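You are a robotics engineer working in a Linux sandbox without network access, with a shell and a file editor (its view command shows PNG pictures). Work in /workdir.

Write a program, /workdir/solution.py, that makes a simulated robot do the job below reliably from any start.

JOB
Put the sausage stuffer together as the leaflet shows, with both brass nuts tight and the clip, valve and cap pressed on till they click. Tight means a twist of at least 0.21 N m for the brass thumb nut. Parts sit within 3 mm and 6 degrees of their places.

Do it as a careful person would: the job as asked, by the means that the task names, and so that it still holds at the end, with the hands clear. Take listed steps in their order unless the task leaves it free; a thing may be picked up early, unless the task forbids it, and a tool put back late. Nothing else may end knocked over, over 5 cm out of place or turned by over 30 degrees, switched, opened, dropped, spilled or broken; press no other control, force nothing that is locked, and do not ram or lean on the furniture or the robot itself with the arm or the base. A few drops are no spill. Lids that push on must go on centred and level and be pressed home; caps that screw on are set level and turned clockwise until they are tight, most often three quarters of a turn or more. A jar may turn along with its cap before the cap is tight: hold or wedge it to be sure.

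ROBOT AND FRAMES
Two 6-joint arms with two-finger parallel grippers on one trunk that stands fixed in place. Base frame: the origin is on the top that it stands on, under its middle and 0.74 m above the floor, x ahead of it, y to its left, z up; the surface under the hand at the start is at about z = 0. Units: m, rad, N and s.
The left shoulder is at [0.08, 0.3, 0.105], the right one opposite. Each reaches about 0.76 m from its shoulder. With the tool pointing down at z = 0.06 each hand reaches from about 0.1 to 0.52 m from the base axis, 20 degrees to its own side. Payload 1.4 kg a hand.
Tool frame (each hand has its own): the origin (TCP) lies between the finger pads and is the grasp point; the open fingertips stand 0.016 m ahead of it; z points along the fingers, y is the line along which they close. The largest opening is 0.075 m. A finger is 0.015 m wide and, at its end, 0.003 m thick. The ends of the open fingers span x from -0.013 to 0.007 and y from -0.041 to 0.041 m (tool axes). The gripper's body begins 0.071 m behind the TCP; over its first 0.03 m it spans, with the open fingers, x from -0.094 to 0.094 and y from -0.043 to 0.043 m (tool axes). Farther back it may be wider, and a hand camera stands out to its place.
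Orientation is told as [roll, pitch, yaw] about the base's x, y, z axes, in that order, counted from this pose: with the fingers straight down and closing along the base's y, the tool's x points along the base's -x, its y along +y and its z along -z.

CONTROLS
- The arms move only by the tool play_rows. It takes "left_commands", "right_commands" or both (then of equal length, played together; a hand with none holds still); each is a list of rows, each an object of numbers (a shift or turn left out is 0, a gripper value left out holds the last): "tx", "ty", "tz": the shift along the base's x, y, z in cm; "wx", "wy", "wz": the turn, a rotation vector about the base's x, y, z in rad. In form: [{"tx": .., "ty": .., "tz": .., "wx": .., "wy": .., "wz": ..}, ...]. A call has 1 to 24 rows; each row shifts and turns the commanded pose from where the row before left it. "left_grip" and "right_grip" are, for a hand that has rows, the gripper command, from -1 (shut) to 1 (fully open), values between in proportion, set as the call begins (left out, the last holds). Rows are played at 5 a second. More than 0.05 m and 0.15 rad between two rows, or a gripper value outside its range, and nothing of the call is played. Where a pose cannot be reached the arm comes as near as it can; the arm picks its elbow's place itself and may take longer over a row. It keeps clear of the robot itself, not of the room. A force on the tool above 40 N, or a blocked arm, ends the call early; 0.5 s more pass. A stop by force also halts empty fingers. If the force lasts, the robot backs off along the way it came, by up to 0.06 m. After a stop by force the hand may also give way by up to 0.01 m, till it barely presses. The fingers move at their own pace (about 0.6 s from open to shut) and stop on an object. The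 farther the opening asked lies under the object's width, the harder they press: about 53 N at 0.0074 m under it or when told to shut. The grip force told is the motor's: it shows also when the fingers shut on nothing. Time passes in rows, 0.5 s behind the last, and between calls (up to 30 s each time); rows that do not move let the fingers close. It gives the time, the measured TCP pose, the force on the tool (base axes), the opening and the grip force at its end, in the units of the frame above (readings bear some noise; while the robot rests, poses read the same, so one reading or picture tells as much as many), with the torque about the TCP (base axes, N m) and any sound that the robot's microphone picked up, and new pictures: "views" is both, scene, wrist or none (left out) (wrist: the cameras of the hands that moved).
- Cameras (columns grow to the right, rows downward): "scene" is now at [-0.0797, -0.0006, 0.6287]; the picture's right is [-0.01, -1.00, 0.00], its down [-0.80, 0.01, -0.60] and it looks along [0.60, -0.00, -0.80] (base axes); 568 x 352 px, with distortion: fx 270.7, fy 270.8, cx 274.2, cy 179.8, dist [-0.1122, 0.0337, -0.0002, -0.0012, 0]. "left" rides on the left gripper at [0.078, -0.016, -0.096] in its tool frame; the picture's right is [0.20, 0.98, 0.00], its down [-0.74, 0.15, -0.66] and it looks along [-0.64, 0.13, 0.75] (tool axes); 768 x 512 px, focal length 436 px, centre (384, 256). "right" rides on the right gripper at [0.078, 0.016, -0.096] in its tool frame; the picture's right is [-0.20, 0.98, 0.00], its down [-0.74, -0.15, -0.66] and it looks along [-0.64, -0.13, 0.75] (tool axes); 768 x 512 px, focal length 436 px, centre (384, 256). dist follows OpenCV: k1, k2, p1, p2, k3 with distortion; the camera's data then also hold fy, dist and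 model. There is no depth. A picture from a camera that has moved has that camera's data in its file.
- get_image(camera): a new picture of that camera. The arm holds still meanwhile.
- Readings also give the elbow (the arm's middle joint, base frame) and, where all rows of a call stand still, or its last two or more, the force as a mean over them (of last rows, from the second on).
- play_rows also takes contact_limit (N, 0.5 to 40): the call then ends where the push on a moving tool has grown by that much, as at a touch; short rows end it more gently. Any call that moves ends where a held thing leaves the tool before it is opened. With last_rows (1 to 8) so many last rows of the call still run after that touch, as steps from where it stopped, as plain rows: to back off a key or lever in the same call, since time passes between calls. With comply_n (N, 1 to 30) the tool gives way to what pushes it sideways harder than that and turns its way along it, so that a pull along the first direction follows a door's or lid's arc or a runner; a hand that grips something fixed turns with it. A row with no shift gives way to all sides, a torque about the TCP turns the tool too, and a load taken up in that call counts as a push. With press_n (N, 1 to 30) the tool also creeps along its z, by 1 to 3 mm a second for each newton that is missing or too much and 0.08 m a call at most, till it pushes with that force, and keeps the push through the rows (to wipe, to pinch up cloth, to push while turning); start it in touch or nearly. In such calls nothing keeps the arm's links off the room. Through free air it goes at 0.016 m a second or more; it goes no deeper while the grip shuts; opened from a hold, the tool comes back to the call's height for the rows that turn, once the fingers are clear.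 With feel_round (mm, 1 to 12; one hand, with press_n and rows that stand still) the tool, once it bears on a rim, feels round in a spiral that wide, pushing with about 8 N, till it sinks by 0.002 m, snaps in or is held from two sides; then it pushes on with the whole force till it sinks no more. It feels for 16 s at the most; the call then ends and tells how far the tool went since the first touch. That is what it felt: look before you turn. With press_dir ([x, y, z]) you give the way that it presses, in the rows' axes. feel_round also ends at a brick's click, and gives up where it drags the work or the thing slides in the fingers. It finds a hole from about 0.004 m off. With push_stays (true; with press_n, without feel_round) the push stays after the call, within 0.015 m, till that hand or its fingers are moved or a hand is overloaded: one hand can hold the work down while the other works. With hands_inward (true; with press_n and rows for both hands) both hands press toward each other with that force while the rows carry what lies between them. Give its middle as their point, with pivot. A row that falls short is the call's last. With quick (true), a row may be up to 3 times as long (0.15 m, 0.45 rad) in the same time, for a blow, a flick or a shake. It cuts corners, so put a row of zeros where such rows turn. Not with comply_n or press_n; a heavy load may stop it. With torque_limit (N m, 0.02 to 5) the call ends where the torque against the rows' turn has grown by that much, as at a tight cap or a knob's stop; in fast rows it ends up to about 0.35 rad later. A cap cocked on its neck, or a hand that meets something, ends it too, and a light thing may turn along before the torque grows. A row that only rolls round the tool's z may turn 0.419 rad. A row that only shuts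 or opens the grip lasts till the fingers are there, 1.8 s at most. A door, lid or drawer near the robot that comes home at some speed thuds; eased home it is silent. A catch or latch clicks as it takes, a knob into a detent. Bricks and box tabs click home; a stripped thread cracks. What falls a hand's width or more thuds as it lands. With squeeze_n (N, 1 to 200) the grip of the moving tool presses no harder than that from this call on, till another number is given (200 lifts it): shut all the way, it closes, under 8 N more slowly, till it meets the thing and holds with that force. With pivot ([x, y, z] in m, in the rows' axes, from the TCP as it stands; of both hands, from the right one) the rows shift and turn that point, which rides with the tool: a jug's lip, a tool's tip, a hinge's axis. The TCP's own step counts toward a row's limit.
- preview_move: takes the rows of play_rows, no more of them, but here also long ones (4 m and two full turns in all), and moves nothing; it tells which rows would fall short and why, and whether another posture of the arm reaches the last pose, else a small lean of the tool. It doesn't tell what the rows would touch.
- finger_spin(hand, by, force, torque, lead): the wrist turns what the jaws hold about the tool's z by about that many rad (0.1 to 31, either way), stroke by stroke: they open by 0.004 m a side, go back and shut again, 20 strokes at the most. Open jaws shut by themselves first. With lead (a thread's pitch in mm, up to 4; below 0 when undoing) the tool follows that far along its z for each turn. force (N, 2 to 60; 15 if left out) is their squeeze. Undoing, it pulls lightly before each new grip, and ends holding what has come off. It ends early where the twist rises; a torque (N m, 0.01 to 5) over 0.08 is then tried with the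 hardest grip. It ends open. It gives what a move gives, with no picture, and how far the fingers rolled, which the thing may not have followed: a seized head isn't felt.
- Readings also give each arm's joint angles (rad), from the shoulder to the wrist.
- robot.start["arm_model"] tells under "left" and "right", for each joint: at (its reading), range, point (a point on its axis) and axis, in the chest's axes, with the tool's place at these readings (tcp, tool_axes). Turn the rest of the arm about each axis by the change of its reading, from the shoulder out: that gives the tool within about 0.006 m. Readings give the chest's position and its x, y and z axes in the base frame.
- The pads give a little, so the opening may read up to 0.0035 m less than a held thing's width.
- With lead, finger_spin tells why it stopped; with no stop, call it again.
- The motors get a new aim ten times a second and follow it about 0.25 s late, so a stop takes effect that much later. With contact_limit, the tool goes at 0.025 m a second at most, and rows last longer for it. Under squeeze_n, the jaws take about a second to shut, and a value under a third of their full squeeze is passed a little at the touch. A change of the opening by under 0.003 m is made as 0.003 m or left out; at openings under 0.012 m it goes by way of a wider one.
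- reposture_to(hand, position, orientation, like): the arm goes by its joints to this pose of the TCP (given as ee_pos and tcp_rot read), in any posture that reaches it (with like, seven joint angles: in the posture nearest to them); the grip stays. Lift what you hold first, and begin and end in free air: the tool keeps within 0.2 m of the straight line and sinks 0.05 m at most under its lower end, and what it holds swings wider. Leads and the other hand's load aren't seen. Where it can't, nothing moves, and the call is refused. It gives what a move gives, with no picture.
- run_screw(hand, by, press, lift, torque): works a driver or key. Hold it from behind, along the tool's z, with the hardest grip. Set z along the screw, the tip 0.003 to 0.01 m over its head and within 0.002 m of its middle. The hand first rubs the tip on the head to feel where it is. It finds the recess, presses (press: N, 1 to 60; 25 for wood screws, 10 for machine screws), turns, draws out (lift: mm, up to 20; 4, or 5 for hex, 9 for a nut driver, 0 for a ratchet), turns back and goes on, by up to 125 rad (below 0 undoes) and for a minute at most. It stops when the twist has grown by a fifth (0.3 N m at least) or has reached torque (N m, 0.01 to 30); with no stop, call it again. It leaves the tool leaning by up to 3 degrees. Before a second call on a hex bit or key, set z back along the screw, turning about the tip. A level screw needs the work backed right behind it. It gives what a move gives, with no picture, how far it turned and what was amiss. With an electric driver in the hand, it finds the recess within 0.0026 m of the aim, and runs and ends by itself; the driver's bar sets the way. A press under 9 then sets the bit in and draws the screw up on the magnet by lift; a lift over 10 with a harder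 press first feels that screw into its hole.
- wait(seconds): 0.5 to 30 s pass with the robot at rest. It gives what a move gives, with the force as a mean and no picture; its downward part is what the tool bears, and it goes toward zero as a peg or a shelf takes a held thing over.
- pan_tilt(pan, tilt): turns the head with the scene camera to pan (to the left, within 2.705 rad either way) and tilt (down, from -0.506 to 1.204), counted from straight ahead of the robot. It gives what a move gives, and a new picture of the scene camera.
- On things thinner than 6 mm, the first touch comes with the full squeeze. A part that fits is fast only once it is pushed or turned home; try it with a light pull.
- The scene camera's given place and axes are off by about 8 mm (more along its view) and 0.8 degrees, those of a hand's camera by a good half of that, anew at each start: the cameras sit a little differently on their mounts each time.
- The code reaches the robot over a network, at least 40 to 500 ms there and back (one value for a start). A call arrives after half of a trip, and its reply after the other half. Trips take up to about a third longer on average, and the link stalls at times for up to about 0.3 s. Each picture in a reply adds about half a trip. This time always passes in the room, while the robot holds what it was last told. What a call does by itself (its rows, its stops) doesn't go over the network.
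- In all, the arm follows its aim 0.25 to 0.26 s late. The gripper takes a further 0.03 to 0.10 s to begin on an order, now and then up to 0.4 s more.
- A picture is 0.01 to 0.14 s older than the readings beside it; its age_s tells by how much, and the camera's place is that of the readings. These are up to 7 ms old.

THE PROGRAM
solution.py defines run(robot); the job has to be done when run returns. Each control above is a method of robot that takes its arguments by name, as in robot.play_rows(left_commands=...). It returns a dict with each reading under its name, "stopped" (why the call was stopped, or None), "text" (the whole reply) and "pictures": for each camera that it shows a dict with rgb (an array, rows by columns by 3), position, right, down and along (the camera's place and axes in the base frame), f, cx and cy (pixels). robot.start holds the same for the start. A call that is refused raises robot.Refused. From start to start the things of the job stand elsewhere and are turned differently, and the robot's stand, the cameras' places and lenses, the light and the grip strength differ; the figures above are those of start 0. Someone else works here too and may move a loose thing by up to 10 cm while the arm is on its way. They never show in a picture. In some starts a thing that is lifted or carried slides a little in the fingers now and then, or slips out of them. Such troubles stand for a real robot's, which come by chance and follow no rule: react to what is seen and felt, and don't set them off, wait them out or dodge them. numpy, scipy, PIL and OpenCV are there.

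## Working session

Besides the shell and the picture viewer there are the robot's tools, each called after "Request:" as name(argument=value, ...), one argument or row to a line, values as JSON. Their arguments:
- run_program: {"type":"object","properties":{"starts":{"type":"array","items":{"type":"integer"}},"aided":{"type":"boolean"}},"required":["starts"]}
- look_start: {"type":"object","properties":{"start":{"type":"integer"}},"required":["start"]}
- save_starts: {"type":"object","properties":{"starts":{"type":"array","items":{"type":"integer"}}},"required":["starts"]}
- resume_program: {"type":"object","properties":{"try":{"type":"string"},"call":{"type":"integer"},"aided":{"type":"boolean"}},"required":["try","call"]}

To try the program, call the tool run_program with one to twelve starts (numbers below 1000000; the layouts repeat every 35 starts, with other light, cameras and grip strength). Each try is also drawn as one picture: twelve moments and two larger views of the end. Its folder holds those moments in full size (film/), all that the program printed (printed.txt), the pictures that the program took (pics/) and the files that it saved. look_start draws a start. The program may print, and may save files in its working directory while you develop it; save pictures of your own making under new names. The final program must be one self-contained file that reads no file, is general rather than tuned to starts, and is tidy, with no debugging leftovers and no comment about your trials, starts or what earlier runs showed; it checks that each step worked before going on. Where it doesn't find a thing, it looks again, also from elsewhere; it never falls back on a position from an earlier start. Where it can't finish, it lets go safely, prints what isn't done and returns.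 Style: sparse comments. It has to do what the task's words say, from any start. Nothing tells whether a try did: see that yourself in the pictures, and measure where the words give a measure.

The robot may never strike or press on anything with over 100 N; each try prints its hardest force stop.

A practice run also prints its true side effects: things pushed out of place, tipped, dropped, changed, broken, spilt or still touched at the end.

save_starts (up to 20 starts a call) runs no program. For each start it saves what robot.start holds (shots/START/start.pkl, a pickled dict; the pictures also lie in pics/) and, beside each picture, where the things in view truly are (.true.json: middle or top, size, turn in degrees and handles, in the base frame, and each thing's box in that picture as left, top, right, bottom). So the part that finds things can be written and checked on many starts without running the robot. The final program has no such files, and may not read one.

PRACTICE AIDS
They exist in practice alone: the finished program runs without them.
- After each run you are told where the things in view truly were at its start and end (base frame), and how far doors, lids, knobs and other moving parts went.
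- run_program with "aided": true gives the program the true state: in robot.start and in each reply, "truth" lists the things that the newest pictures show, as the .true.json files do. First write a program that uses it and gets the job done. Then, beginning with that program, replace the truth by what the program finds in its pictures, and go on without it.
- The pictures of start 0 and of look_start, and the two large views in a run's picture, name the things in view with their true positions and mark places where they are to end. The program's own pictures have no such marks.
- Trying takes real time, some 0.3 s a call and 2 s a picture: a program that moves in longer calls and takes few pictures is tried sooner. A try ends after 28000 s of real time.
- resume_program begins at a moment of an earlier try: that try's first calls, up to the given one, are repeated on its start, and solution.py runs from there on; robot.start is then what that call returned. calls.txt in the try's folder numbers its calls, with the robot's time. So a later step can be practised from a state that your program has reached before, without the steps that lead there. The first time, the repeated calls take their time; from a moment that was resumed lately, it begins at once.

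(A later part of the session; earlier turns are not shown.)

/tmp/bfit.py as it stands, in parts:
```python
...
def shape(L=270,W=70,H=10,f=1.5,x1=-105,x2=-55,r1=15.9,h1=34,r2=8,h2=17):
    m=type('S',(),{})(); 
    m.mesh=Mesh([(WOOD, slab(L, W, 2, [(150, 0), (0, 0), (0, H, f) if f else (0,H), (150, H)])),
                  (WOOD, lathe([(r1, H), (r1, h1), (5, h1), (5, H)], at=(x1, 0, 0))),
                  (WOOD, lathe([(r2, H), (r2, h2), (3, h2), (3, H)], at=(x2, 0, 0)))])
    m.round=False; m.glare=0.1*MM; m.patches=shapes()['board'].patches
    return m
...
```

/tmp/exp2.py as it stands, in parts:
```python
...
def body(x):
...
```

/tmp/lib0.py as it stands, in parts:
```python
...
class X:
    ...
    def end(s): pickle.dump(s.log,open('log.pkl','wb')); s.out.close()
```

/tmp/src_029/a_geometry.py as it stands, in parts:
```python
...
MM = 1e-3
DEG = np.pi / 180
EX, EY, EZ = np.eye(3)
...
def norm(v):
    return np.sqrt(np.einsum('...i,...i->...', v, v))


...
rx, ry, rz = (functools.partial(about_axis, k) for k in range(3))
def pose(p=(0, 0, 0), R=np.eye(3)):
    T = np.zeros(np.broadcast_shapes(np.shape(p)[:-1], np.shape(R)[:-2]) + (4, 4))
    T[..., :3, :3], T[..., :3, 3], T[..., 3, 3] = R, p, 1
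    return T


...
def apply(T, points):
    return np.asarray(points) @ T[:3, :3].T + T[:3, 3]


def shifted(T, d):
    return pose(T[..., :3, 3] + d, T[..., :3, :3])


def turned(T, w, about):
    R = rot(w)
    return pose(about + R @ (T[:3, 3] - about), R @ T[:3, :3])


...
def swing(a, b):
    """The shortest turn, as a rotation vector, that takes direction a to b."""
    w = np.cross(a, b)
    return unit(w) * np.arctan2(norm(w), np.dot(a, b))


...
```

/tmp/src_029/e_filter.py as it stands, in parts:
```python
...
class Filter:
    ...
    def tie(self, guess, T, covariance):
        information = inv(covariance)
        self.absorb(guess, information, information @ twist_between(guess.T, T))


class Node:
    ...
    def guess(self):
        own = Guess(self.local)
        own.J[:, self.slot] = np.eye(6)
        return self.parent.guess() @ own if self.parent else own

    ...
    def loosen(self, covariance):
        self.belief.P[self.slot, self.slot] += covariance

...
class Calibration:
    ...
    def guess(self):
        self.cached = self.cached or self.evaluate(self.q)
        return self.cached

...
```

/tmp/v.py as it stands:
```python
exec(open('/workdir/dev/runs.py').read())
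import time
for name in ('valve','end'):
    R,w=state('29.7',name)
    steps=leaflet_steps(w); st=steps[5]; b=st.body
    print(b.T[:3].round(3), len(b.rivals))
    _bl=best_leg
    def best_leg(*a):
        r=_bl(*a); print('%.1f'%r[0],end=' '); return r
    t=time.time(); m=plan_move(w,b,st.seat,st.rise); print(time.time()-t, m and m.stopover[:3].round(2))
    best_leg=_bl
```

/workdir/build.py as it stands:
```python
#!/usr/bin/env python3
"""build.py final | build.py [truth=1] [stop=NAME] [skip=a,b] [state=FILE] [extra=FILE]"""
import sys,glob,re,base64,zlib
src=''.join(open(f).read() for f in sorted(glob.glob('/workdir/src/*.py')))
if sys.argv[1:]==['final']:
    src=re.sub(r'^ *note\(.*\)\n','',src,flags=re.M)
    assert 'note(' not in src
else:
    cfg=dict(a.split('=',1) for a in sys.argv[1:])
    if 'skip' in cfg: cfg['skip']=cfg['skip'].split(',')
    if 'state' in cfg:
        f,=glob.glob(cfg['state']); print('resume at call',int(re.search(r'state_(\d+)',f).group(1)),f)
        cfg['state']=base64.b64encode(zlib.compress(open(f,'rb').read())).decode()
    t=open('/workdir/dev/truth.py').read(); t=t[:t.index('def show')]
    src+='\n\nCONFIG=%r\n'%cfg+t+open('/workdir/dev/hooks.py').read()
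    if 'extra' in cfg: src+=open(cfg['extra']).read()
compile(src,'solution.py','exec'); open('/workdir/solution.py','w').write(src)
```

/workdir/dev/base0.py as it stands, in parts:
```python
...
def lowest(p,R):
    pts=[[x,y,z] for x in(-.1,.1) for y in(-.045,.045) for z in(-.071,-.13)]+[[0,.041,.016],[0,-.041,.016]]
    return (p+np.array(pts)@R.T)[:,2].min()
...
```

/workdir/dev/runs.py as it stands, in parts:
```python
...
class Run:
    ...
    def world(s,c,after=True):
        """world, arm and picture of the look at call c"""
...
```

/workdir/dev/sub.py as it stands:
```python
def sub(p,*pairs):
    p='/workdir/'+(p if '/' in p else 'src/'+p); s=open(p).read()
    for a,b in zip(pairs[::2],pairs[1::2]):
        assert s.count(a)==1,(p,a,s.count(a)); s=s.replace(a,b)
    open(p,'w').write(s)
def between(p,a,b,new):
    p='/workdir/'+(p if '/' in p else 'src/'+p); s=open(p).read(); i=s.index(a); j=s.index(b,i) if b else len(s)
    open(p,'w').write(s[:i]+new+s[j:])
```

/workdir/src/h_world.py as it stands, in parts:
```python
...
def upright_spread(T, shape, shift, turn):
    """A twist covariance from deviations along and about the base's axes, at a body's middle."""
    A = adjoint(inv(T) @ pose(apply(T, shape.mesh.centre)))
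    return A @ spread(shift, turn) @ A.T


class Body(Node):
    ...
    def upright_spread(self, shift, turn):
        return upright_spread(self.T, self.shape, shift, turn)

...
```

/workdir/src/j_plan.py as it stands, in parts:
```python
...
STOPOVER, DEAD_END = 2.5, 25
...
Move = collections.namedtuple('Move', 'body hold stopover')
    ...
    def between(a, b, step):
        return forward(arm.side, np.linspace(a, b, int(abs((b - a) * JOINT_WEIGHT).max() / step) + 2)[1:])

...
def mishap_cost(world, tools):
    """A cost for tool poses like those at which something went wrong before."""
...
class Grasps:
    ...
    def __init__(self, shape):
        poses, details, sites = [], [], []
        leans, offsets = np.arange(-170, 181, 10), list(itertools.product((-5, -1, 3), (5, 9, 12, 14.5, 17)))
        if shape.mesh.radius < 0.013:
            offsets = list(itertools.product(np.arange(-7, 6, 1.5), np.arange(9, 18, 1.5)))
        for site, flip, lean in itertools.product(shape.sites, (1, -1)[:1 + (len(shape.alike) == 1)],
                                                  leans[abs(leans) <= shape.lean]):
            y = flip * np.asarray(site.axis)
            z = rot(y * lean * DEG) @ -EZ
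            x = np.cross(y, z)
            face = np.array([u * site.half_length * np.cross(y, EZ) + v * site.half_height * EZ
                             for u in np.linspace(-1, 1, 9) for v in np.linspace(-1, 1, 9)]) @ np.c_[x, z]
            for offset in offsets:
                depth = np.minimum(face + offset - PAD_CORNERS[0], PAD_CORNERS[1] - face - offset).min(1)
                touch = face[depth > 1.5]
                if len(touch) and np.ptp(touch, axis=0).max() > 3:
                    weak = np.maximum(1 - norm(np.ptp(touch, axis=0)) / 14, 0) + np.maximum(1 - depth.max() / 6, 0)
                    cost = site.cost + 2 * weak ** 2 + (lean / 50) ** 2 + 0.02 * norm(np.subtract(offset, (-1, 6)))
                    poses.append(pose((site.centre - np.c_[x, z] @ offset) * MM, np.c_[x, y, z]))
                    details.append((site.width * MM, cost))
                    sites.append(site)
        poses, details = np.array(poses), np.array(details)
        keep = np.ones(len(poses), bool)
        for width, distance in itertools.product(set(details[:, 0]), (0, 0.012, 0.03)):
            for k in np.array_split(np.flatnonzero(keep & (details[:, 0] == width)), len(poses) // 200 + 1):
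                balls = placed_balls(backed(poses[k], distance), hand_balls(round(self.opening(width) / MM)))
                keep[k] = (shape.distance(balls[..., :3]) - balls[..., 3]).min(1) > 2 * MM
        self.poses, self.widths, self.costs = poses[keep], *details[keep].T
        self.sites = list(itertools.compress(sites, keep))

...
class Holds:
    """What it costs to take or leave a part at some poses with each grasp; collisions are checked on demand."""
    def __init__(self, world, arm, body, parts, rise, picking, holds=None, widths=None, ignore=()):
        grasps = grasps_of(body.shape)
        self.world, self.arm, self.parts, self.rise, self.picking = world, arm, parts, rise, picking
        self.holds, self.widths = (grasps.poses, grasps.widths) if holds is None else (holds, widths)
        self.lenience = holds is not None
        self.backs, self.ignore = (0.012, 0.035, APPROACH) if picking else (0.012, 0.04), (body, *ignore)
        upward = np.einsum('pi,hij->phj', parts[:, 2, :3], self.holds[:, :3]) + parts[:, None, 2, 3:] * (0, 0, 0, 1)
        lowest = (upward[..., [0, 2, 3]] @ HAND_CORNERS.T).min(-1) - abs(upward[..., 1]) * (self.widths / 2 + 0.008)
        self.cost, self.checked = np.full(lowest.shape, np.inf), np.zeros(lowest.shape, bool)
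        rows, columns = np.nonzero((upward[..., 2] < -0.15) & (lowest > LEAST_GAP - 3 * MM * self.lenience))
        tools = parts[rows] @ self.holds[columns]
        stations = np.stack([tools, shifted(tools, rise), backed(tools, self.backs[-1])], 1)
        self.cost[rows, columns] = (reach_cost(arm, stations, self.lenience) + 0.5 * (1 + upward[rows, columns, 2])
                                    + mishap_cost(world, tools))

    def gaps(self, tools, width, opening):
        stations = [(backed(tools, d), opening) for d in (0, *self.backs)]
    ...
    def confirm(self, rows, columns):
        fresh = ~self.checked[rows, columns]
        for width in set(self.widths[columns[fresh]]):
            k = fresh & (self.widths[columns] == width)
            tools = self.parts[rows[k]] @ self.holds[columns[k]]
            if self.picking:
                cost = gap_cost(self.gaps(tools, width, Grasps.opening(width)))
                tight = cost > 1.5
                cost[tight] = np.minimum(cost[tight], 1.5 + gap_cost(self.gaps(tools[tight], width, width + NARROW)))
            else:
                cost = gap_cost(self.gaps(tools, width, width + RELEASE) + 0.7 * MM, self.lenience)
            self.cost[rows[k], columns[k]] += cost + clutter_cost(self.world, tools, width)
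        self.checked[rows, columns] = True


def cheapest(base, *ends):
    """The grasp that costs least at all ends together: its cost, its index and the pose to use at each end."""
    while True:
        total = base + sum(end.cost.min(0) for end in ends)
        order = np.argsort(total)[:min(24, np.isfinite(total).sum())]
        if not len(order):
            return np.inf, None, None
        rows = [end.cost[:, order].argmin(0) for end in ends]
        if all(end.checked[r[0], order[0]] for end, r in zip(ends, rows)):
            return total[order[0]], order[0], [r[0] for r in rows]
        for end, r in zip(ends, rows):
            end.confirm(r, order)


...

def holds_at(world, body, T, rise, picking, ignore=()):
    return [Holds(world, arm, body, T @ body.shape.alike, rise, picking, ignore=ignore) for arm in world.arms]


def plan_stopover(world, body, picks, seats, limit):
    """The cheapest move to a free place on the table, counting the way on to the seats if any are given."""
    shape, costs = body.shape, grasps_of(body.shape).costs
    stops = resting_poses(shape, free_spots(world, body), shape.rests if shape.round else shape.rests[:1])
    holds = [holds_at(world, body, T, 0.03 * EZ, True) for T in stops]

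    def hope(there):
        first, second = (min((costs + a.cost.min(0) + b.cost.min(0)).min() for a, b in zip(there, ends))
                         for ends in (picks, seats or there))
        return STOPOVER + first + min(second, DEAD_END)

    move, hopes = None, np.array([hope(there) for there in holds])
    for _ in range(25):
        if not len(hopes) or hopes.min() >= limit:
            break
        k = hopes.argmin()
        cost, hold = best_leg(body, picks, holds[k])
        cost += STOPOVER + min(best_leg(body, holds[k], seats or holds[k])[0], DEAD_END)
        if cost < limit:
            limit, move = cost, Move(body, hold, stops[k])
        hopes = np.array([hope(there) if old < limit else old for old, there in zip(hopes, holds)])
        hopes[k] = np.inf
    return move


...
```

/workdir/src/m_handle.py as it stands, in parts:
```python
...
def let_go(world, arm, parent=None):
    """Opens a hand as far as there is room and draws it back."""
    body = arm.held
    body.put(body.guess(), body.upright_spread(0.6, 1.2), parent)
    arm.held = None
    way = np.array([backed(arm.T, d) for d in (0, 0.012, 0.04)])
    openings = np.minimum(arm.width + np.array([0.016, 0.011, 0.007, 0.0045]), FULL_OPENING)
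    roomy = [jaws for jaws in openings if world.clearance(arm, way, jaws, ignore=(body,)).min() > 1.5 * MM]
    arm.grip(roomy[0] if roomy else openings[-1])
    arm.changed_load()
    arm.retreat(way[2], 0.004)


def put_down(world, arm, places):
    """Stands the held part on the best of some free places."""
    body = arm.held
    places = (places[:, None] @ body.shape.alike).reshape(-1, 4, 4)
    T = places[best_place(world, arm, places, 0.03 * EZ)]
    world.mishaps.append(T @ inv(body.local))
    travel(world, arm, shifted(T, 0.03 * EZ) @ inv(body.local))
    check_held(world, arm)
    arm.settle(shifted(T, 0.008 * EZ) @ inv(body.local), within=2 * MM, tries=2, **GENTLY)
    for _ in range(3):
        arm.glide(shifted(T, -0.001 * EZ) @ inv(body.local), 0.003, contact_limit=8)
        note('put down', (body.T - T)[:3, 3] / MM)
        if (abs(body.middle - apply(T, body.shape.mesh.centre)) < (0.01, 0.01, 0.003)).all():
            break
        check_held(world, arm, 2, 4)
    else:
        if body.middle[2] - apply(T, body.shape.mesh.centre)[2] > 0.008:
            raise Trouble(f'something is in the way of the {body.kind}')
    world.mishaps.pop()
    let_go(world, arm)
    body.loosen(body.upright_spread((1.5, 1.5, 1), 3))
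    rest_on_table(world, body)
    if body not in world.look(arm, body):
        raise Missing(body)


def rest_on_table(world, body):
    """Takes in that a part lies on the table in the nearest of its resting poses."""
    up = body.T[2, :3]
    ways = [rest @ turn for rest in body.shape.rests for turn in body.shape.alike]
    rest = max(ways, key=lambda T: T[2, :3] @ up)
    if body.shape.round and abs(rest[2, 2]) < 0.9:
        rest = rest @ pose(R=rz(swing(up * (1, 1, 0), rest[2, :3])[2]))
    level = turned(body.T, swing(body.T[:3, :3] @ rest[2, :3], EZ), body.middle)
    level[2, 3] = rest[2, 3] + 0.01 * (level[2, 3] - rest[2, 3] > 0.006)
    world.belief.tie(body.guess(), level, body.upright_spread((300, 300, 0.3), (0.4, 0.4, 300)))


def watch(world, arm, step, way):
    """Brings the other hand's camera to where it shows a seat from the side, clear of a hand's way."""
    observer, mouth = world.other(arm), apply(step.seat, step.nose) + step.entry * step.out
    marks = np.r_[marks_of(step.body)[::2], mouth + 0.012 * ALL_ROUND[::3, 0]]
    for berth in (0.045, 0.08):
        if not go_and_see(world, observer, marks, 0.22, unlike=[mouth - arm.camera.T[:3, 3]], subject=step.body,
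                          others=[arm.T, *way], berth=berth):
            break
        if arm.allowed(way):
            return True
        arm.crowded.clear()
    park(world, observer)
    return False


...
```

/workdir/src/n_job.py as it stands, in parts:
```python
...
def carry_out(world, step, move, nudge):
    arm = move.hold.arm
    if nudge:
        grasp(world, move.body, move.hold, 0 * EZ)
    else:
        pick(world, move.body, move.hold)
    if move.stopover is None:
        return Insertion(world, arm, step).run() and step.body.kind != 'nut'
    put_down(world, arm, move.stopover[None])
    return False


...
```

```bash
cd /workdir; cat > /tmp/e4.py <<'EOF'
import sys; sys.path.insert(0,'dev')
from sub import *
sub('src/j_plan.py',
'''                    cost = site.cost + 2 * weak ** 2 + (lean / 50) ** 2 + 0.02 * norm(np.subtract(offset, (-1, 6)))
''','''                    cost = site.cost + 2 * weak ** 2 + min(abs(lean) / 50, 1.7) ** 2
                    cost += 0.02 * norm(np.subtract(offset, (-1, 6)))
''',
'''    return [Holds(world, arm, body, T @ body.shape.alike, rise, picking, ignore=ignore) for arm in world.arms]
''','''    return [Holds(world, arm, body, all_alike(body, T), rise, picking, ignore=ignore) for arm in world.arms]


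def ways_to_leave(body, T):
    """The poses in which a part may be let go to end at a resting pose; a round one settles on its side by itself."""
    if not body.shape.round or abs(T[2, 2]) > 0.9 or body.kind == 'rod':
        return T[None]
    tilts = (10 if body.kind == 'nut' else 25) * DEG * np.outer((0, -1, 1), np.cross(T[:3, 2], EZ))
    poses = [turned(T, tilt, apply(T, body.shape.mesh.centre)) for tilt in tilts]
    return np.array([shifted(P, (1 * MM - apply(P, body.shape.mesh.vertices)[:, 2].min()) * EZ) for P in poses])
''',
'''def holds_at(world''','''def all_alike(body, poses):
    return (poses.reshape(-1, 1, 4, 4) @ body.shape.alike).reshape(-1, 4, 4)


def holds_at(world''',
'''    holds = [holds_at(world, body, T, 0.03 * EZ, True) for T in stops]

    def hope(there):
        first, second = (min((costs + a.cost.min(0) + b.cost.min(0)).min() for a, b in zip(there, ends))
                         for ends in (picks, seats or there))
        return STOPOVER + first + min(second, DEAD_END)

    move, hopes = None, np.array([hope(there) for there in holds])
    for _ in range(25):
        if not len(hopes) or hopes.min() >= limit:
            break
        k = hopes.argmin()
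        cost, hold = best_leg(body, picks, holds[k])
        cost += STOPOVER + min(best_leg(body, holds[k], seats or holds[k])[0], DEAD_END)
        if cost < limit:
            limit, move = cost, Move(body, hold, stops[k])
        hopes = np.array([hope(there) if old < limit else old for old, there in zip(hopes, holds)])
        hopes[k] = np.inf
    return move
''','''    journeys = []
    for T in stops:
        ways, there = ways_to_leave(body, T), holds_at(world, body, T, 0.03 * EZ, True)
        leaving = holds_at(world, body, ways, 0.03 * EZ, False) if len(ways) > 1 else there
        journeys.append((ways, (picks, leaving), (there, seats or there)))

    def hope(journey):
        first, second = (min((costs + a.least + b.least).min() for a, b in zip(*leg)) for leg in journey[1:])
        return STOPOVER + first + min(second, DEAD_END)

    move, hopes = None, np.array([hope(journey) for journey in journeys])
    for _ in range(25):
        if not len(hopes) or hopes.min() >= limit:
            break
        k = hopes.argmin()
        ways, first, second = journeys[k]
        cost, hold = best_leg(body, *first)
        cost += STOPOVER + min(best_leg(body, *second)[0], DEAD_END)
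        if cost < limit:
            limit, move = cost, Move(body, hold, ways)
        hopes = np.array([hope(journey) if old < limit else old for old, journey in zip(hopes, journeys)])
        hopes[k] = np.inf
    return move
''',
'''                                    + mishap_cost(world, tools))
''','''                                    + mishap_cost(world, tools))
        self.least = self.cost.min(0)
''',
'''        self.checked[rows, columns] = True
''','''        self.checked[rows, columns] = True
        self.least[columns] = self.cost[:, columns].min(0)
''',
'''sum(end.cost.min(0) for end in ends)''','''sum(end.least for end in ends)''')
sub('src/m_handle.py','''    body = arm.held
    places = (places[:, None] @ body.shape.alike).reshape(-1, 4, 4)
''','''    body, places = arm.held, all_alike(arm.held, places)
''',
'''    body.loosen(body.upright_spread((1.5, 1.5, 1), 3))
    rest_on_table(world, body)
''','''    rest_on_table(world, body)
''')
sub('src/n_job.py','move.stopover[None])','move.stopover)')
between('src/m_handle.py','def rest_on_table(','def watch(','''def rest_on_table(world, body):
    """Takes in that a part has settled on the table in the nearest of its resting poses."""
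    up = body.T[2, :3]
    ways = [rest @ turn for rest in body.shape.rests for turn in body.shape.alike]
    rest = max(ways, key=lambda T: T[2, :3] @ up)
    if body.shape.round and abs(rest[2, 2]) < 0.9:
        rest = rest @ pose(R=rz(swing(up * (1, 1, 0), rest[2, :3])[2]))
    fall = swing(body.T[:3, :3] @ rest[2, :3], EZ)
    level = turned(body.T, fall, body.middle)
    level[2, 3] = rest[2, 3] + 0.01 * (level[2, 3] - rest[2, 3] > 0.006)
    body.loosen(body.upright_spread((1.5, 1.5, 1), 3) * (1 + norm(fall) / (12 * DEG)) ** 2)
    world.belief.tie(body.guess(), level, body.upright_spread((300, 300, 0.3), (0.4, 0.4, 300)))


''')
EOF
python3 /tmp/e4.py; sed -i 's/m.stopover\[:3\]/m.stopover[0,:3]/' /tmp/v.py; /usr/bin/time -f %MkB python3 /tmp/v.py
```

```text
bash: /usr/bin/time: No such file or directory
```

```bash
cd /workdir; echo "import resource; print(resource.getrusage(0).ru_maxrss>>10,'MB')" >> /tmp/v.py; python3 /tmp/v.py
```

```text
[[ 0.98  0.17  0.    0.51]
 [ 0.17 -0.98  0.   -0.23]
 [ 0.   -0.   -1.    0.01]] 0
inf 4.2 2.5 7.9 7.4 inf 7.0 6.0 7.4 5.1 7.4 4.9 7.4 4.3 7.4 4.7 7.4 4.8 7.5 4.3 7.4 4.3 7.4 inf 7.0 6.1 7.5 5.2 7.5 4.8 7.4 7.6 7.9 6.1 7.5 7.3 7.5 4.3 7.6 7.6 7.8 inf 8.0 8.5 7.5 4.8 8.6 inf 7.0 8.4 7.0 18.84235978126526 [[ 0.87 -0.    0.5   0.3 ]
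 [ 0.5   0.   -0.87 -0.14]
 [ 0.    1.    0.    0.01]]
[[ 0.5   0.87  0.    0.3 ]
 [ 0.87 -0.5   0.    0.2 ]
 [ 0.    0.   -1.    0.01]] 0
inf 3.7 2.5 4.2 7.1 4.7 7.0 5.9 7.4 4.2 7.5 4.2 7.5 4.2 7.4 4.2 7.5 4.8 7.0 4.7 7.4 4.2 7.0 4.2 7.5 4.2 7.0 4.2 7.5 4.2 7.0 4.2 7.1 4.2 7.1 4.3 7.0 4.2 7.5 4.3 7.0 4.2 7.4 4.2 7.4 4.2 7.5 4.6 7.5 4.7 7.9 4.2 7.5 20.328356742858887 [[-1.   -0.    0.    0.3 ]
 [ 0.   -0.    1.    0.21]
 [ 0.    1.    0.    0.01]]
601 MB
```

```bash
cd /workdir; python3 - <<'EOF'
import sys; sys.path.insert(0,'dev')
from sub import *
sub('src/j_plan.py','np.full(lowest.shape, np.inf), np.zeros','np.full(lowest.shape, np.inf, np.float32), np.zeros')
EOF
./build.py setbacks=8
```

```text
(no output)
```

Request:
run_program(
  starts=[7,12,14,19,20,21,24,25,26,27,31,33],
  aided=true,
)

```text
start 7: the program ran to its end; ended at 2126 s after 1185 calls; force stops 0; side effects: none; picture: runs/032_start7/film.png
truly, at the start (base frame, m): stuffer frame middle [0.355, 0.04, 0.086], turned -89.0 degrees; drip pan middle [0.447, 0.432, 0.007], turned -35.0 degrees; filled barrel middle [0.37, 0.215, 0.048], turned -103.0 degrees; stuffing horn middle [0.399, 0.345, 0.012], turned -73.0 degrees; piston middle [0.157, 0.311, 0.018], turned -91.0 degrees; gear yoke middle [0.202, -0.179, 0.023], turned 167.0 degrees; toothed rod middle [0.454, -0.112, 0.075], turned -89.0 degrees; crank middle [0.289, -0.34, 0.01], turned 60.0 degrees; horn clip middle [0.253, 0.245, 0.009], turned -37.0 degrees; air valve middle [0.504, -0.229, 0.01], turned 65.0 degrees; brass thumb nut middle [0.561, -0.221, 0.009], turned -25.0 degrees; brass thumb nut middle [0.338, -0.225, 0.009], turned 8.0 degrees; rod cap middle [0.368, -0.149, 0.011],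 turned -148.0 degrees; parts board middle [0.456, -0.217, 0.017], turned -89.0 degrees; drying arm middle [0.398, -0.497, 0.019], turned -90.0 degrees; drying arm middle [0.438, -0.497, 0.019], turned -90.0 degrees
truly, at the end (base frame, m): stuffer frame middle [0.355, 0.04, 0.086], turned -89.0 degrees; drip pan middle [0.285, 0.038, 0.022], turned -89.0 degrees; filled barrel middle [0.392, 0.041, 0.063], turned -88.0 degrees; stuffing horn middle [0.311, 0.038, 0.037], turned -88.0 degrees; piston middle [0.399, 0.041, 0.106], turned -73.0 degrees; gear yoke middle [0.376, 0.041, 0.168], turned -89.0 degrees; toothed rod middle [0.399, 0.041, 0.165], turned -59.0 degrees; crank middle [0.324, -0.011, 0.17], turned -89.0 degrees; horn clip middle [0.351, 0.04, 0.056], turned -88.0 degrees; air valve middle [0.406, 0.017, 0.112], turned -79.0 degrees; brass thumb nut middle [0.398, 0.111, 0.164], turned -18.0 degrees; brass thumb nut middle [0.401, -0.029, 0.164], turned 24.0 degrees; rod cap middle [0.4, 0.041, 0.23], turned 166.0 degrees; parts board middle [0.456, -0.217, 0.017], turned -89.0 degrees; leaflet middle [0.613, 0.096, 0.133], turned -89.0 degrees
survey 302s 19 views
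calls 1185 robot 2125s real 3726s cpu 349s MB 445

start 12: the program ran to its end; ended at 1885 s after 943 calls; force stops 0; side effects: st rack is still touched; picture: runs/032_start12/film.png
truly, at the start (base frame, m): stuffer frame middle [0.345, 0.057, 0.086], turned -89.0 degrees; drip pan middle [0.388, 0.44, 0.007], turned -89.0 degrees; filled barrel middle [0.425, 0.221, 0.048], turned -92.0 degrees; stuffing horn middle [0.271, 0.289, 0.012], turned -89.0 degrees; piston middle [0.481, 0.39, 0.018], turned -8.0 degrees; gear yoke middle [0.286, -0.17, 0.023], turned -19.0 degrees; toothed rod middle [0.444, -0.099, 0.075], turned -83.0 degrees; crank middle [0.207, -0.305, 0.01], turned 164.0 degrees; horn clip middle [0.315, 0.374, 0.009], turned 25.0 degrees; air valve middle [0.377, -0.269, 0.007], turned -173.0 degrees; brass thumb nut middle [0.322, -0.311, 0.009], turned 77.0 degrees; brass thumb nut middle [0.451, -0.192, 0.019], turned -19.0 degrees; rod cap middle [0.491, -0.253, 0.021], turned 58.0 degrees; parts board middle [0.457, -0.203, 0.017], turned -83.0 degrees; drying arm middle [0.398, -0.497, 0.019], turned -90.0 degrees; drying arm middle [0.438, -0.497, 0.019], turned -90.0 degrees
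truly, at the end (base frame, m): stuffer frame middle [0.345, 0.057, 0.086], turned -89.0 degrees; drip pan middle [0.275, 0.056, 0.022], turned -89.0 degrees; filled barrel middle [0.383, 0.058, 0.063], turned -88.0 degrees; stuffing horn middle [0.302, 0.055, 0.037], turned -88.0 degrees; piston middle [0.39, 0.059, 0.106], turned -90.0 degrees; gear yoke middle [0.367, 0.057, 0.168], turned -89.0 degrees; toothed rod middle [0.393, 0.062, 0.294], turned -44.0 degrees; crank middle [0.207, -0.305, 0.01], turned 164.0 degrees; horn clip middle [0.341, 0.056, 0.056], turned 92.0 degrees; air valve middle [0.39, 0.034, 0.111], turned -168.0 degrees; brass thumb nut middle [0.391, -0.012, 0.164], turned 110.0 degrees; brass thumb nut middle [0.388, 0.128, 0.164], turned -6.0 degrees; rod cap middle [0.491, -0.253, 0.021], turned 58.0 degrees; leaflet middle [0.63, 0.075, 0.133], turned -90.0 degrees; parts board middle [0.457, -0.203, 0.017], turned -83.0 degrees; broccoli rabe bundle middle [0.323, 0.555, 0.026], turned -20.0 degrees
survey 312s 19 views
<run_path>.Trouble: a pose is out of reach
calls 943 robot 1885s real 3159s cpu 330s MB 480

start 14: the program ran to its end; ended at 2642 s after 1501 calls; force stops 0; side effects: st rack is still touched; picture: runs/032_start14/film.png
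truly, at the start (base frame, m): stuffer frame middle [0.364, -0.063, 0.086], turned 92.0 degrees; drip pan middle [0.176, -0.096, 0.007], turned 58.0 degrees; filled barrel middle [0.294, 0.126, 0.048], turned 86.0 degrees; stuffing horn middle [0.242, 0.236, 0.012], turned -54.0 degrees; piston middle [0.45, 0.211, 0.018], turned -73.0 degrees; gear yoke middle [0.215, -0.255, 0.023], turned 10.0 degrees; toothed rod middle [0.438, -0.22, 0.075], turned -90.0 degrees; horn clip middle [0.361, 0.292, 0.009], turned 51.0 degrees; air valve middle [0.241, -0.343, 0.007], turned -156.0 degrees; brass thumb nut middle [0.343, -0.348, 0.009], turned -92.0 degrees; brass thumb nut middle [0.526, -0.319, 0.009], turned 150.0 degrees; rod cap middle [0.402, 0.08, 0.011], turned -151.0 degrees; parts board middle [0.438, -0.325, 0.017], turned -90.0 degrees; broccoli rabe bundle middle [0.393, 0.455, 0.026], turned 50.0 degrees; broccoli rabe bundle middle [0.323, 0.455, 0.026], turned -20.0 degrees; serving board middle [0.323, 0.525, 0.006], turned -90.0 degrees
truly, at the end (base frame, m): stuffer frame middle [0.364, -0.063, 0.086], turned 92.0 degrees; drip pan middle [0.434, -0.06, 0.022], turned 92.0 degrees; filled barrel middle [0.328, -0.065, 0.063], turned 93.0 degrees; stuffing horn middle [0.409, -0.06, 0.037], turned 93.0 degrees; piston middle [0.321, -0.065, 0.106], turned 93.0 degrees; gear yoke middle [0.343, -0.063, 0.168], turned 92.0 degrees; toothed rod middle [0.323, -0.078, 0.451], turned -42.0 degrees; crank middle [0.233, -0.446, 0.01], turned 160.0 degrees; air valve middle [0.32, -0.04, 0.112], turned 153.0 degrees; brass thumb nut middle [0.317, 0.005, 0.164], turned -171.0 degrees; brass thumb nut middle [0.322, -0.135, 0.164], turned 154.0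 degrees; rod cap middle [0.402, 0.08, 0.011], turned -151.0 degrees
survey 379s 22 views
<run_path>.Trouble: the rod cannot be put there as it is held
calls 1501 robot 2642s real 4029s cpu 432s MB 485

start 19: the program ran to its end; ended at 3486 s after 2079 calls; force stops 0; side effects: none; picture: runs/032_start19/film.png
truly, at the start (base frame, m): stuffer frame middle [0.365, 0.038, 0.086], turned -93.0 degrees; drip pan middle [0.286, 0.243, 0.007], turned -13.0 degrees; filled barrel middle [0.445, 0.239, 0.048], turned 177.0 degrees; stuffing horn middle [0.283, 0.367, 0.012], turned -108.0 degrees; piston middle [0.416, 0.399, 0.018], turned 113.0 degrees; gear yoke middle [0.265, -0.147, 0.023], turned 3.0 degrees; toothed rod middle [0.413, -0.11, 0.075], turned -87.0 degrees; crank middle [0.244, -0.285, 0.01], turned -7.0 degrees; air valve middle [0.212, -0.032, 0.007], turned 58.0 degrees; brass thumb nut middle [0.574, -0.156, 0.009], turned -31.0 degrees; brass thumb nut middle [0.4, -0.268, 0.019], turned -32.0 degrees; rod cap middle [0.338, -0.347, 0.011], turned 116.0 degrees; parts board middle [0.419, -0.215, 0.017], turned -87.0 degrees; drying arm middle [0.398, -0.497, 0.019], turned -90.0 degrees; drying arm middle [0.438, -0.497, 0.019], turned -90.0 degrees; drying arm middle [0.358, -0.497, 0.019], turned -90.0 degrees
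truly, at the end (base frame, m): stuffer frame middle [0.365, 0.038, 0.086], turned -93.0 degrees; drip pan middle [0.294, 0.043, 0.022], turned -93.0 degrees; filled barrel middle [0.402, 0.036, 0.063], turned -94.0 degrees; stuffing horn middle [0.321, 0.041, 0.037], turned -94.0 degrees; piston middle [0.41, 0.035, 0.106], turned -113.0 degrees; gear yoke middle [0.265, -0.147, 0.023], turned 3.0 degrees; toothed rod middle [0.413, -0.11, 0.075], turned -87.0 degrees; crank middle [0.244, -0.285, 0.01], turned -7.0 degrees; horn clip middle [0.361, 0.039, 0.056], turned 86.0 degrees; air valve middle [0.401, 0.013, 0.112], turned -180.0 degrees; brass thumb nut middle [0.574, -0.156, 0.009], turned -31.0 degrees; brass thumb nut middle [0.4, -0.268, 0.019], turned -32.0 degrees; rod cap middle [0.338, -0.347, 0.011], turned 116.0 degrees; broccoli rabe bundle middle [0.393, 0.555, 0.026], turned 50.0 degrees; broccoli rabe bundle middle [0.323, 0.555, 0.026], turned -20.0 degrees; browned sausage middle [0.323, 0.665, 0.025], turned -94.0 degrees
survey 260s 14 views
<run_path>.Trouble: the valve is nowhere to be seen
calls 2079 robot 3485s real 4270s cpu 529s MB 478

start 20: the program ran to its end; ended at 946 s after 479 calls; force stops 0; side effects: none; picture: runs/032_start20/film.png
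truly, at the start (base frame, m): stuffer frame middle [0.359, 0.041, 0.086], turned -90.0 degrees; drip pan middle [0.179, 0.371, 0.007], turned -172.0 degrees; filled barrel middle [0.418, 0.229, 0.048], turned -166.0 degrees; stuffing horn middle [0.168, 0.232, 0.012], turned -127.0 degrees; piston middle [0.461, 0.389, 0.018], turned -101.0 degrees; gear yoke middle [0.246, -0.187, 0.023], turned 3.0 degrees; toothed rod middle [0.455, -0.104, 0.075], turned -93.0 degrees; crank middle [0.223, -0.329, 0.01], turned -74.0 degrees; horn clip middle [0.192, 0.101, 0.009], turned 104.0 degrees; air valve middle [0.518, -0.393, 0.007], turned -59.0 degrees; brass thumb nut middle [0.503, -0.083, 0.013], turned 103.0 degrees; brass thumb nut middle [0.378, -0.344, 0.009], turned 32.0 degrees; rod cap middle [0.265, -0.102, 0.011], turned -163.0 degrees; parts board middle [0.45, -0.209, 0.017], turned -93.0 degrees; drying arm middle [0.398, -0.497, 0.019], turned -90.0 degrees; drying arm middle [0.438, -0.497, 0.019], turned -90.0 degrees
truly, at the end (base frame, m): stuffer frame middle [0.359, 0.041, 0.086], turned -90.0 degrees; drip pan middle [0.29, 0.041, 0.022], turned 90.0 degrees; filled barrel middle [0.398, 0.04, 0.063], turned -91.0 degrees; stuffing horn middle [0.168, 0.232, 0.012], turned -127.0 degrees; piston middle [0.461, 0.389, 0.018], turned -101.0 degrees; gear yoke middle [0.246, -0.187, 0.023], turned 3.0 degrees; toothed rod middle [0.455, -0.104, 0.075], turned -93.0 degrees; crank middle [0.223, -0.329, 0.01], turned -74.0 degrees; horn clip middle [0.192, 0.101, 0.009], turned 104.0 degrees; air valve middle [0.518, -0.393, 0.007], turned -59.0 degrees; brass thumb nut middle [0.378, -0.344, 0.009], turned 32.0 degrees; orange screw cap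 middle [0.153, 0.535, 0.008], turned -90.0 degrees; broccoli rabe bundle middle [0.253, 0.555, 0.026], turned -90.0 degrees; broccoli rabe bundle middle [0.323, 0.555, 0.026], turned -20.0 degrees; broccoli rabe bundle middle [0.393, 0.555, 0.026], turned 50.0 degrees; green pot lid middle [0.153, 0.615, 0.008], turned -90.0 degrees
survey 380s 22 views nut:1mm/30deg/r0
<run_path>.Missing: the horn is not where it was
calls 479 robot 946s real 1343s cpu 208s MB 369

start 21: the program ran to its end; ended at 1104 s after 588 calls; force stops 0; side effects: none; picture: runs/032_start21/film.png
truly, at the start (base frame, m): stuffer frame middle [0.39, -0.039, 0.086], turned -93.0 degrees; drip pan middle [0.189, 0.052, 0.007], turned -9.0 degrees; filled barrel middle [0.442, 0.129, 0.048], turned 115.0 degrees; stuffing horn middle [0.274, 0.183, 0.012], turned -57.0 degrees; piston middle [0.186, 0.294, 0.018], turned 118.0 degrees; gear yoke middle [0.258, -0.312, 0.023], turned 30.0 degrees; toothed rod middle [0.414, -0.258, 0.075], turned -85.0 degrees; crank middle [0.234, -0.453, 0.01], turned 167.0 degrees; horn clip middle [0.458, 0.238, 0.009], turned -46.0 degrees; air valve middle [0.482, -0.16, 0.007], turned 172.0 degrees; brass thumb nut middle [0.321, -0.185, 0.009], turned -178.0 degrees; brass thumb nut middle [0.66, -0.35, 0.009], turned -107.0 degrees; rod cap middle [0.205, -0.177, 0.011], turned 107.0 degrees; parts board middle [0.424, -0.362, 0.017], turned -85.0 degrees; broccoli rabe bundle middle [0.393, 0.455, 0.026], turned 50.0 degrees; broccoli rabe bundle middle [0.323, 0.455, 0.026], turned -20.0 degrees
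truly, at the end (base frame, m): stuffer frame middle [0.39, -0.039, 0.086], turned -93.0 degrees; drip pan middle [0.32, -0.036, 0.022], turned -93.0 degrees; filled barrel middle [0.428, -0.041, 0.063], turned -93.0 degrees; stuffing horn middle [0.346, -0.037, 0.037], turned -92.0 degrees; piston middle [0.435, -0.041, 0.106], turned -92.0 degrees; gear yoke middle [0.258, -0.312, 0.023], turned 30.0 degrees; toothed rod middle [0.414, -0.258, 0.075], turned -85.0 degrees; crank middle [0.234, -0.453, 0.01], turned 167.0 degrees; horn clip middle [0.386, -0.039, 0.056], turned -92.0 degrees; air valve middle [0.482, -0.16, 0.007], turned 172.0 degrees; brass thumb nut middle [0.321, -0.185, 0.009], turned -178.0 degrees; brass thumb nut middle [0.66, -0.35, 0.009], turned -107.0 degrees; rod cap middle [0.205, -0.177, 0.011], turned 107.0 degrees; parts board middle [0.424, -0.362, 0.017], turned -85.0 degrees; leaflet middle [0.635, -0.076, 0.133], turned -91.0 degrees; broccoli rabe bundle middle [0.323, 0.455, 0.026], turned -20.0 degrees
survey 321s 18 views
<run_path>.Trouble: there is no way to take the valve
calls 588 robot 1104s real 1602s cpu 230s MB 362

start 24: the program ran to its end; ended at 3326 s after 1886 calls; force stops 0; side effects: none; picture: runs/032_start24/film.png
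truly, at the start (base frame, m): stuffer frame middle [0.338, 0.142, 0.086], turned -93.0 degrees; drip pan middle [0.122, 0.423, 0.007], turned 170.0 degrees; filled barrel middle [0.358, 0.327, 0.048], turned -140.0 degrees; stuffing horn middle [0.232, 0.37, 0.012], turned -115.0 degrees; piston middle [0.567, 0.486, 0.018], turned 84.0 degrees; gear yoke middle [0.279, -0.079, 0.023], turned 52.0 degrees; toothed rod middle [0.438, -0.02, 0.075], turned -90.0 degrees; crank middle [0.232, -0.249, 0.01], turned 71.0 degrees; horn clip middle [0.201, 0.503, 0.009], turned 162.0 degrees; air valve middle [0.489, -0.132, 0.007], turned -10.0 degrees; brass thumb nut middle [0.449, -0.244, 0.019], turned -23.0 degrees; brass thumb nut middle [0.356, -0.228, 0.009], turned -75.0 degrees; rod cap middle [0.532, -0.153, 0.011], turned -76.0 degrees; drying arm middle [0.398, -0.397, 0.019], turned -90.0 degrees; drying arm middle [0.438, -0.397, 0.019], turned -90.0 degrees; drying arm middle [0.358, -0.397, 0.019], turned -90.0 degrees
truly, at the end (base frame, m): stuffer frame middle [0.338, 0.142, 0.086], turned -93.0 degrees; drip pan middle [0.269, 0.145, 0.022], turned 87.0 degrees; filled barrel middle [0.377, 0.14, 0.063], turned -94.0 degrees; stuffing horn middle [0.296, 0.146, 0.037], turned -95.0 degrees; piston middle [0.384, 0.139, 0.106], turned -89.0 degrees; gear yoke middle [0.36, 0.141, 0.168], turned -93.0 degrees; toothed rod middle [0.383, 0.139, 0.165], turned -161.0 degrees; crank middle [0.304, 0.093, 0.17], turned -93.0 degrees; horn clip middle [0.335, 0.143, 0.056], turned 86.0 degrees; air valve middle [0.384, 0.114, 0.111], turned 179.0 degrees; brass thumb nut middle [0.387, 0.209, 0.164], turned 34.0 degrees; brass thumb nut middle [0.379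, 0.069, 0.164], turned 7.0 degrees; rod cap middle [0.384, 0.14, 0.23], turned 105.0 degrees; parts board middle [0.438, -0.125, 0.017], turned -90.0 degrees; leaflet middle [0.622, 0.196, 0.133], turned -98.0 degrees
survey 440s 26 views
calls 1886 robot 3324s real 5785s cpu 517s MB 520

start 25: the program ran to its end; ended at 1117 s after 658 calls; force stops 0; side effects: none; picture: runs/032_start25/film.png
truly, at the start (base frame, m): stuffer frame middle [0.381, 0.058, 0.086], turned -96.0 degrees; drip pan middle [0.199, 0.116, 0.007], turned -46.0 degrees; filled barrel middle [0.354, 0.411, 0.048], turned -13.0 degrees; stuffing horn middle [0.334, 0.234, 0.012], turned -107.0 degrees; piston middle [0.585, 0.37, 0.018], turned 133.0 degrees; gear yoke middle [0.228, -0.183, 0.023], turned 21.0 degrees; toothed rod middle [0.438, -0.12, 0.075], turned -90.0 degrees; crank middle [0.216, -0.345, 0.01], turned -22.0 degrees; horn clip middle [0.453, 0.254, 0.009], turned -161.0 degrees; air valve middle [0.395, -0.346, 0.007], turned 86.0 degrees; brass thumb nut middle [0.448, -0.35, 0.019], turned 137.0 degrees; brass thumb nut middle [0.512, -0.228, 0.009], turned -173.0 degrees; rod cap middle [0.229, -0.077, 0.011], turned -13.0 degrees; parts board middle [0.438, -0.225, 0.017], turned -90.0 degrees; drying arm middle [0.398, -0.497, 0.019], turned -90.0 degrees; drying arm middle [0.438, -0.497, 0.019], turned -90.0 degrees
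truly, at the end (base frame, m): stuffer frame middle [0.381, 0.058, 0.086], turned -96.0 degrees; drip pan middle [0.311, 0.065, 0.022], turned -96.0 degrees; filled barrel middle [0.42, 0.054, 0.063], turned -96.0 degrees; stuffing horn middle [0.339, 0.062, 0.037], turned -96.0 degrees; piston middle [0.426, 0.053, 0.106], turned -96.0 degrees; gear yoke middle [0.228, -0.183, 0.023], turned 21.0 degrees; toothed rod middle [0.438, -0.12, 0.075], turned -90.0 degrees; crank middle [0.216, -0.345, 0.01], turned -22.0 degrees; horn clip middle [0.378, 0.058, 0.056], turned -95.0 degrees; air valve middle [0.395, -0.346, 0.007], turned 86.0 degrees; brass thumb nut middle [0.448, -0.35, 0.019], turned 137.0 degrees; brass thumb nut middle [0.512, -0.228, 0.009], turned -173.0 degrees; rod cap middle [0.229, -0.077, 0.011], turned -13.0 degrees; parts board middle [0.438, -0.225, 0.017], turned -90.0 degrees; drying arm middle [0.398, -0.497, 0.019], turned -90.0 degrees; drying arm middle [0.358, -0.497, 0.019], turned -90.0 degrees
survey 261s 14 views
<run_path>.Trouble: there is no way to take the valve
calls 658 robot 1116s real 1763s cpu 299s MB 497

start 26: the program ran to its end; ended at 1237 s after 729 calls; force stops 0; side effects: none; picture: runs/032_start26/film.png
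truly, at the start (base frame, m): stuffer frame middle [0.345, 0.244, 0.086], turned -87.0 degrees; drip pan middle [0.283, 0.596, 0.007], turned 105.0 degrees; filled barrel middle [0.431, 0.406, 0.048], turned -88.0 degrees; stuffing horn middle [0.212, 0.483, 0.012], turned -114.0 degrees; piston middle [0.471, 0.599, 0.018], turned -173.0 degrees; gear yoke middle [0.189, 0.048, 0.023], turned -15.0 degrees; toothed rod middle [0.414, 0.064, 0.075], turned -99.0 degrees; crank middle [0.132, -0.094, 0.01], turned 37.0 degrees; air valve middle [0.52, 0.265, 0.007], turned 42.0 degrees; brass thumb nut middle [0.529, -0.036, 0.009], turned -11.0 degrees; brass thumb nut middle [0.362, 0.062, 0.014], turned -96.0 degrees; rod cap middle [0.398, -0.129, 0.021], turned 51.0 degrees; drying arm middle [0.398, -0.297, 0.019], turned -90.0 degrees; drying arm middle [0.438, -0.297, 0.019], turned -90.0 degrees; drying arm middle [0.358, -0.297, 0.019], turned -90.0 degrees; dowel rest middle [0.378, -0.297, 0.009], turned -90.0 degrees
truly, at the end (base frame, m): stuffer frame middle [0.345, 0.244, 0.086], turned -87.0 degrees; drip pan middle [0.275, 0.241, 0.022], turned 93.0 degrees; filled barrel middle [0.383, 0.246, 0.063], turned -88.0 degrees; stuffing horn middle [0.302, 0.244, 0.037], turned -88.0 degrees; piston middle [0.39, 0.247, 0.106], turned -88.0 degrees; gear yoke middle [0.189, 0.048, 0.023], turned -15.0 degrees; toothed rod middle [0.414, 0.064, 0.075], turned -99.0 degrees; crank middle [0.132, -0.094, 0.01], turned 37.0 degrees; horn clip middle [0.342, 0.245, 0.056], turned 92.0 degrees; air valve middle [0.52, 0.265, 0.007], turned 42.0 degrees; brass thumb nut middle [0.529, -0.036, 0.009], turned -11.0 degrees; brass thumb nut middle [0.362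, 0.062, 0.014], turned -96.0 degrees; rod cap middle [0.398, -0.129, 0.021], turned 51.0 degrees; leaflet middle [0.647, 0.287, 0.133], turned -89.0 degrees; parts board middle [0.398, -0.04, 0.017], turned -99.0 degrees; cross foot middle [0.328, -0.49, 0.015], turned 0.0 degrees
survey 290s 18 views pan:893mm/75deg/r0
<run_path>.Trouble: there is no way to take the valve
calls 729 robot 1237s real 1862s cpu 296s MB 363

start 27: the program did not end by itself; ended at 959 s after 506 calls; force stops 0; side effects: none; picture: runs/032_start27/film.png
truly, at the start (base frame, m): stuffer frame middle [0.247, 0.057, 0.086], turned -166.0 degrees; drip pan middle [0.316, 0.35, 0.007], turned 145.0 degrees; filled barrel middle [0.442, 0.054, 0.048], turned -26.0 degrees; stuffing horn middle [0.316, 0.267, 0.012], turned -84.0 degrees; piston middle [0.477, 0.308, 0.018], turned -142.0 degrees; gear yoke middle [0.183, -0.184, 0.023], turned 100.0 degrees; toothed rod middle [0.427, -0.188, 0.075], turned -86.0 degrees; crank middle [0.219, -0.359, 0.01], turned 8.0 degrees; horn clip middle [0.463, 0.213, 0.009], turned 138.0 degrees; air valve middle [0.548, -0.307, 0.007], turned -7.0 degrees; brass thumb nut middle [0.451, -0.234, 0.019], turned -67.0 degrees; brass thumb nut middle [0.559, -0.244, 0.009], turned -96.0 degrees; rod cap middle [0.512, -0.205, 0.011], turned -80.0 degrees; parts board middle [0.434, -0.293, 0.017], turned -86.0 degrees; broccoli rabe bundle middle [0.393, 0.505, 0.026], turned 50.0 degrees; drying arm middle [0.398, -0.547, 0.019], turned -90.0 degrees
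truly, at the end (base frame, m): stuffer frame middle [0.247, 0.057, 0.086], turned -166.0 degrees; drip pan middle [0.23, 0.125, 0.022], turned -166.0 degrees; filled barrel middle [0.257, 0.02, 0.063], turned -166.0 degrees; stuffing horn middle [0.237, 0.099, 0.037], turned -166.0 degrees; piston middle [0.258, 0.013, 0.106], turned -166.0 degrees; gear yoke middle [0.183, -0.184, 0.023], turned 100.0 degrees; toothed rod middle [0.427, -0.188, 0.075], turned -86.0 degrees; crank middle [0.219, -0.359, 0.01], turned 8.0 degrees; horn clip middle [0.247, 0.06, 0.056], turned 15.0 degrees; air valve middle [0.334, -0.332, 0.007], turned 0.0 degrees; brass thumb nut middle [0.451, -0.234, 0.019], turned -67.0 degrees; brass thumb nut middle [0.559, -0.244, 0.009], turned -96.0 degrees; rod cap middle [0.512, -0.205, 0.011], turned -80.0 degrees; parts board middle [0.434, -0.293, 0.017], turned -86.0 degrees; drying arm middle [0.358, -0.547, 0.019], turned -90.0 degrees; dowel rest middle [0.378, -0.547, 0.009], turned -90.0 degrees
survey 403s 23 views nut:14mm/0deg/r0 valve:14mm/1deg/r0

start 31: the program ran to its end; ended at 2158 s after 1158 calls; force stops 0; side effects: none; picture: runs/032_start31/film.png
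truly, at the start (base frame, m): stuffer frame middle [0.409, 0.006, 0.086], turned -93.0 degrees; drip pan middle [0.436, 0.381, 0.007], turned 139.0 degrees; filled barrel middle [0.44, 0.174, 0.048], turned -56.0 degrees; stuffing horn middle [0.267, 0.29, 0.012], turned -87.0 degrees; piston middle [0.6, 0.323, 0.018], turned -82.0 degrees; gear yoke middle [0.27, -0.182, 0.023], turned 157.0 degrees; toothed rod middle [0.434, -0.18, 0.075], turned -92.0 degrees; crank middle [0.174, -0.351, 0.01], turned -97.0 degrees; horn clip middle [0.486, 0.283, 0.009], turned -143.0 degrees; air valve middle [0.238, -0.315, 0.007], turned -176.0 degrees; brass thumb nut middle [0.37, -0.329, 0.014], turned -89.0 degrees; brass thumb nut middle [0.505, -0.369, 0.009], turned 165.0 degrees; rod cap middle [0.537, -0.302, 0.011], turned 159.0 degrees; parts board middle [0.43, -0.285, 0.017], turned -92.0 degrees; broccoli rabe bundle middle [0.393, 0.505, 0.026], turned 50.0 degrees; drying arm middle [0.398, -0.547, 0.019], turned -90.0 degrees
truly, at the end (base frame, m): stuffer frame middle [0.409, 0.006, 0.086], turned -93.0 degrees; drip pan middle [0.34, 0.01, 0.022], turned 88.0 degrees; filled barrel middle [0.448, 0.005, 0.063], turned -93.0 degrees; stuffing horn middle [0.367, 0.009, 0.037], turned -93.0 degrees; piston middle [0.454, 0.005, 0.106], turned -91.0 degrees; gear yoke middle [0.431, 0.006, 0.167], turned -92.0 degrees; toothed rod middle [0.453, 0.005, 0.165], turned -118.0 degrees; crank middle [0.375, -0.043, 0.17], turned -92.0 degrees; horn clip middle [0.406, 0.007, 0.056], turned -93.0 degrees; air valve middle [0.454, -0.02, 0.112], turned -158.0 degrees; brass thumb nut middle [0.457, 0.074, 0.164], turned 42.0 degrees; brass thumb nut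 middle [0.451, -0.066, 0.164], turned 146.0 degrees; rod cap middle [0.453, 0.005, 0.23], turned 171.0 degrees; leaflet middle [0.649, -0.037, 0.133], turned -89.0 degrees; parts board middle [0.43, -0.285, 0.017], turned -92.0 degrees
survey 244s 15 views
calls 1158 robot 2156s real 3420s cpu 327s MB 432

start 33: the program ran to its end; ended at 2142 s after 1025 calls; force stops 0; side effects: none; picture: runs/032_start33/film.png
truly, at the start (base frame, m): stuffer frame middle [0.387, 0.032, 0.086], turned -89.0 degrees; drip pan middle [0.188, 0.333, 0.007], turned 122.0 degrees; filled barrel middle [0.184, 0.163, 0.048], turned 6.0 degrees; stuffing horn middle [0.3, 0.301, 0.012], turned -84.0 degrees; piston middle [0.418, 0.297, 0.018], turned -13.0 degrees; gear yoke middle [0.168, -0.155, 0.023], turned -160.0 degrees; toothed rod middle [0.438, -0.12, 0.075], turned -90.0 degrees; crank middle [0.305, -0.309, 0.01], turned 161.0 degrees; horn clip middle [0.593, 0.396, 0.009], turned 98.0 degrees; air valve middle [0.386, -0.295, 0.007], turned -42.0 degrees; brass thumb nut middle [0.593, -0.169, 0.009], turned -52.0 degrees; brass thumb nut middle [0.315, -0.206, 0.009], turned 50.0 degrees; rod cap middle [0.499, -0.174, 0.011], turned 144.0 degrees; parts board middle [0.438, -0.225, 0.017], turned -90.0 degrees; drying arm middle [0.398, -0.497, 0.019], turned -90.0 degrees; drying arm middle [0.438, -0.497, 0.019], turned -90.0 degrees
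truly, at the end (base frame, m): stuffer frame middle [0.387, 0.032, 0.086], turned -89.0 degrees; drip pan middle [0.316, 0.03, 0.022], turned 91.0 degrees; filled barrel middle [0.426, 0.033, 0.063], turned -89.0 degrees; stuffing horn middle [0.344, 0.032, 0.037], turned -89.0 degrees; piston middle [0.432, 0.034, 0.106], turned -87.0 degrees; gear yoke middle [0.41, 0.033, 0.168], turned -88.0 degrees; toothed rod middle [0.432, 0.033, 0.165], turned -118.0 degrees; crank middle [0.358, -0.019, 0.17], turned -88.0 degrees; horn clip middle [0.384, 0.033, 0.056], turned 92.0 degrees; air valve middle [0.434, 0.009, 0.111], turned -148.0 degrees; brass thumb nut middle [0.434, -0.037, 0.164], turned -46.0 degrees; brass thumb nut middle [0.43, 0.103, 0.164], turned 48.0 degrees; rod cap middle [0.433, 0.033, 0.23], turned -180.0 degrees; parts board middle [0.438, -0.225, 0.017], turned -90.0 degrees; leaflet middle [0.632, 0.089, 0.133], turned -91.0 degrees
survey 290s 17 views
calls 1025 robot 2140s real 3478s cpu 296s MB 442
```

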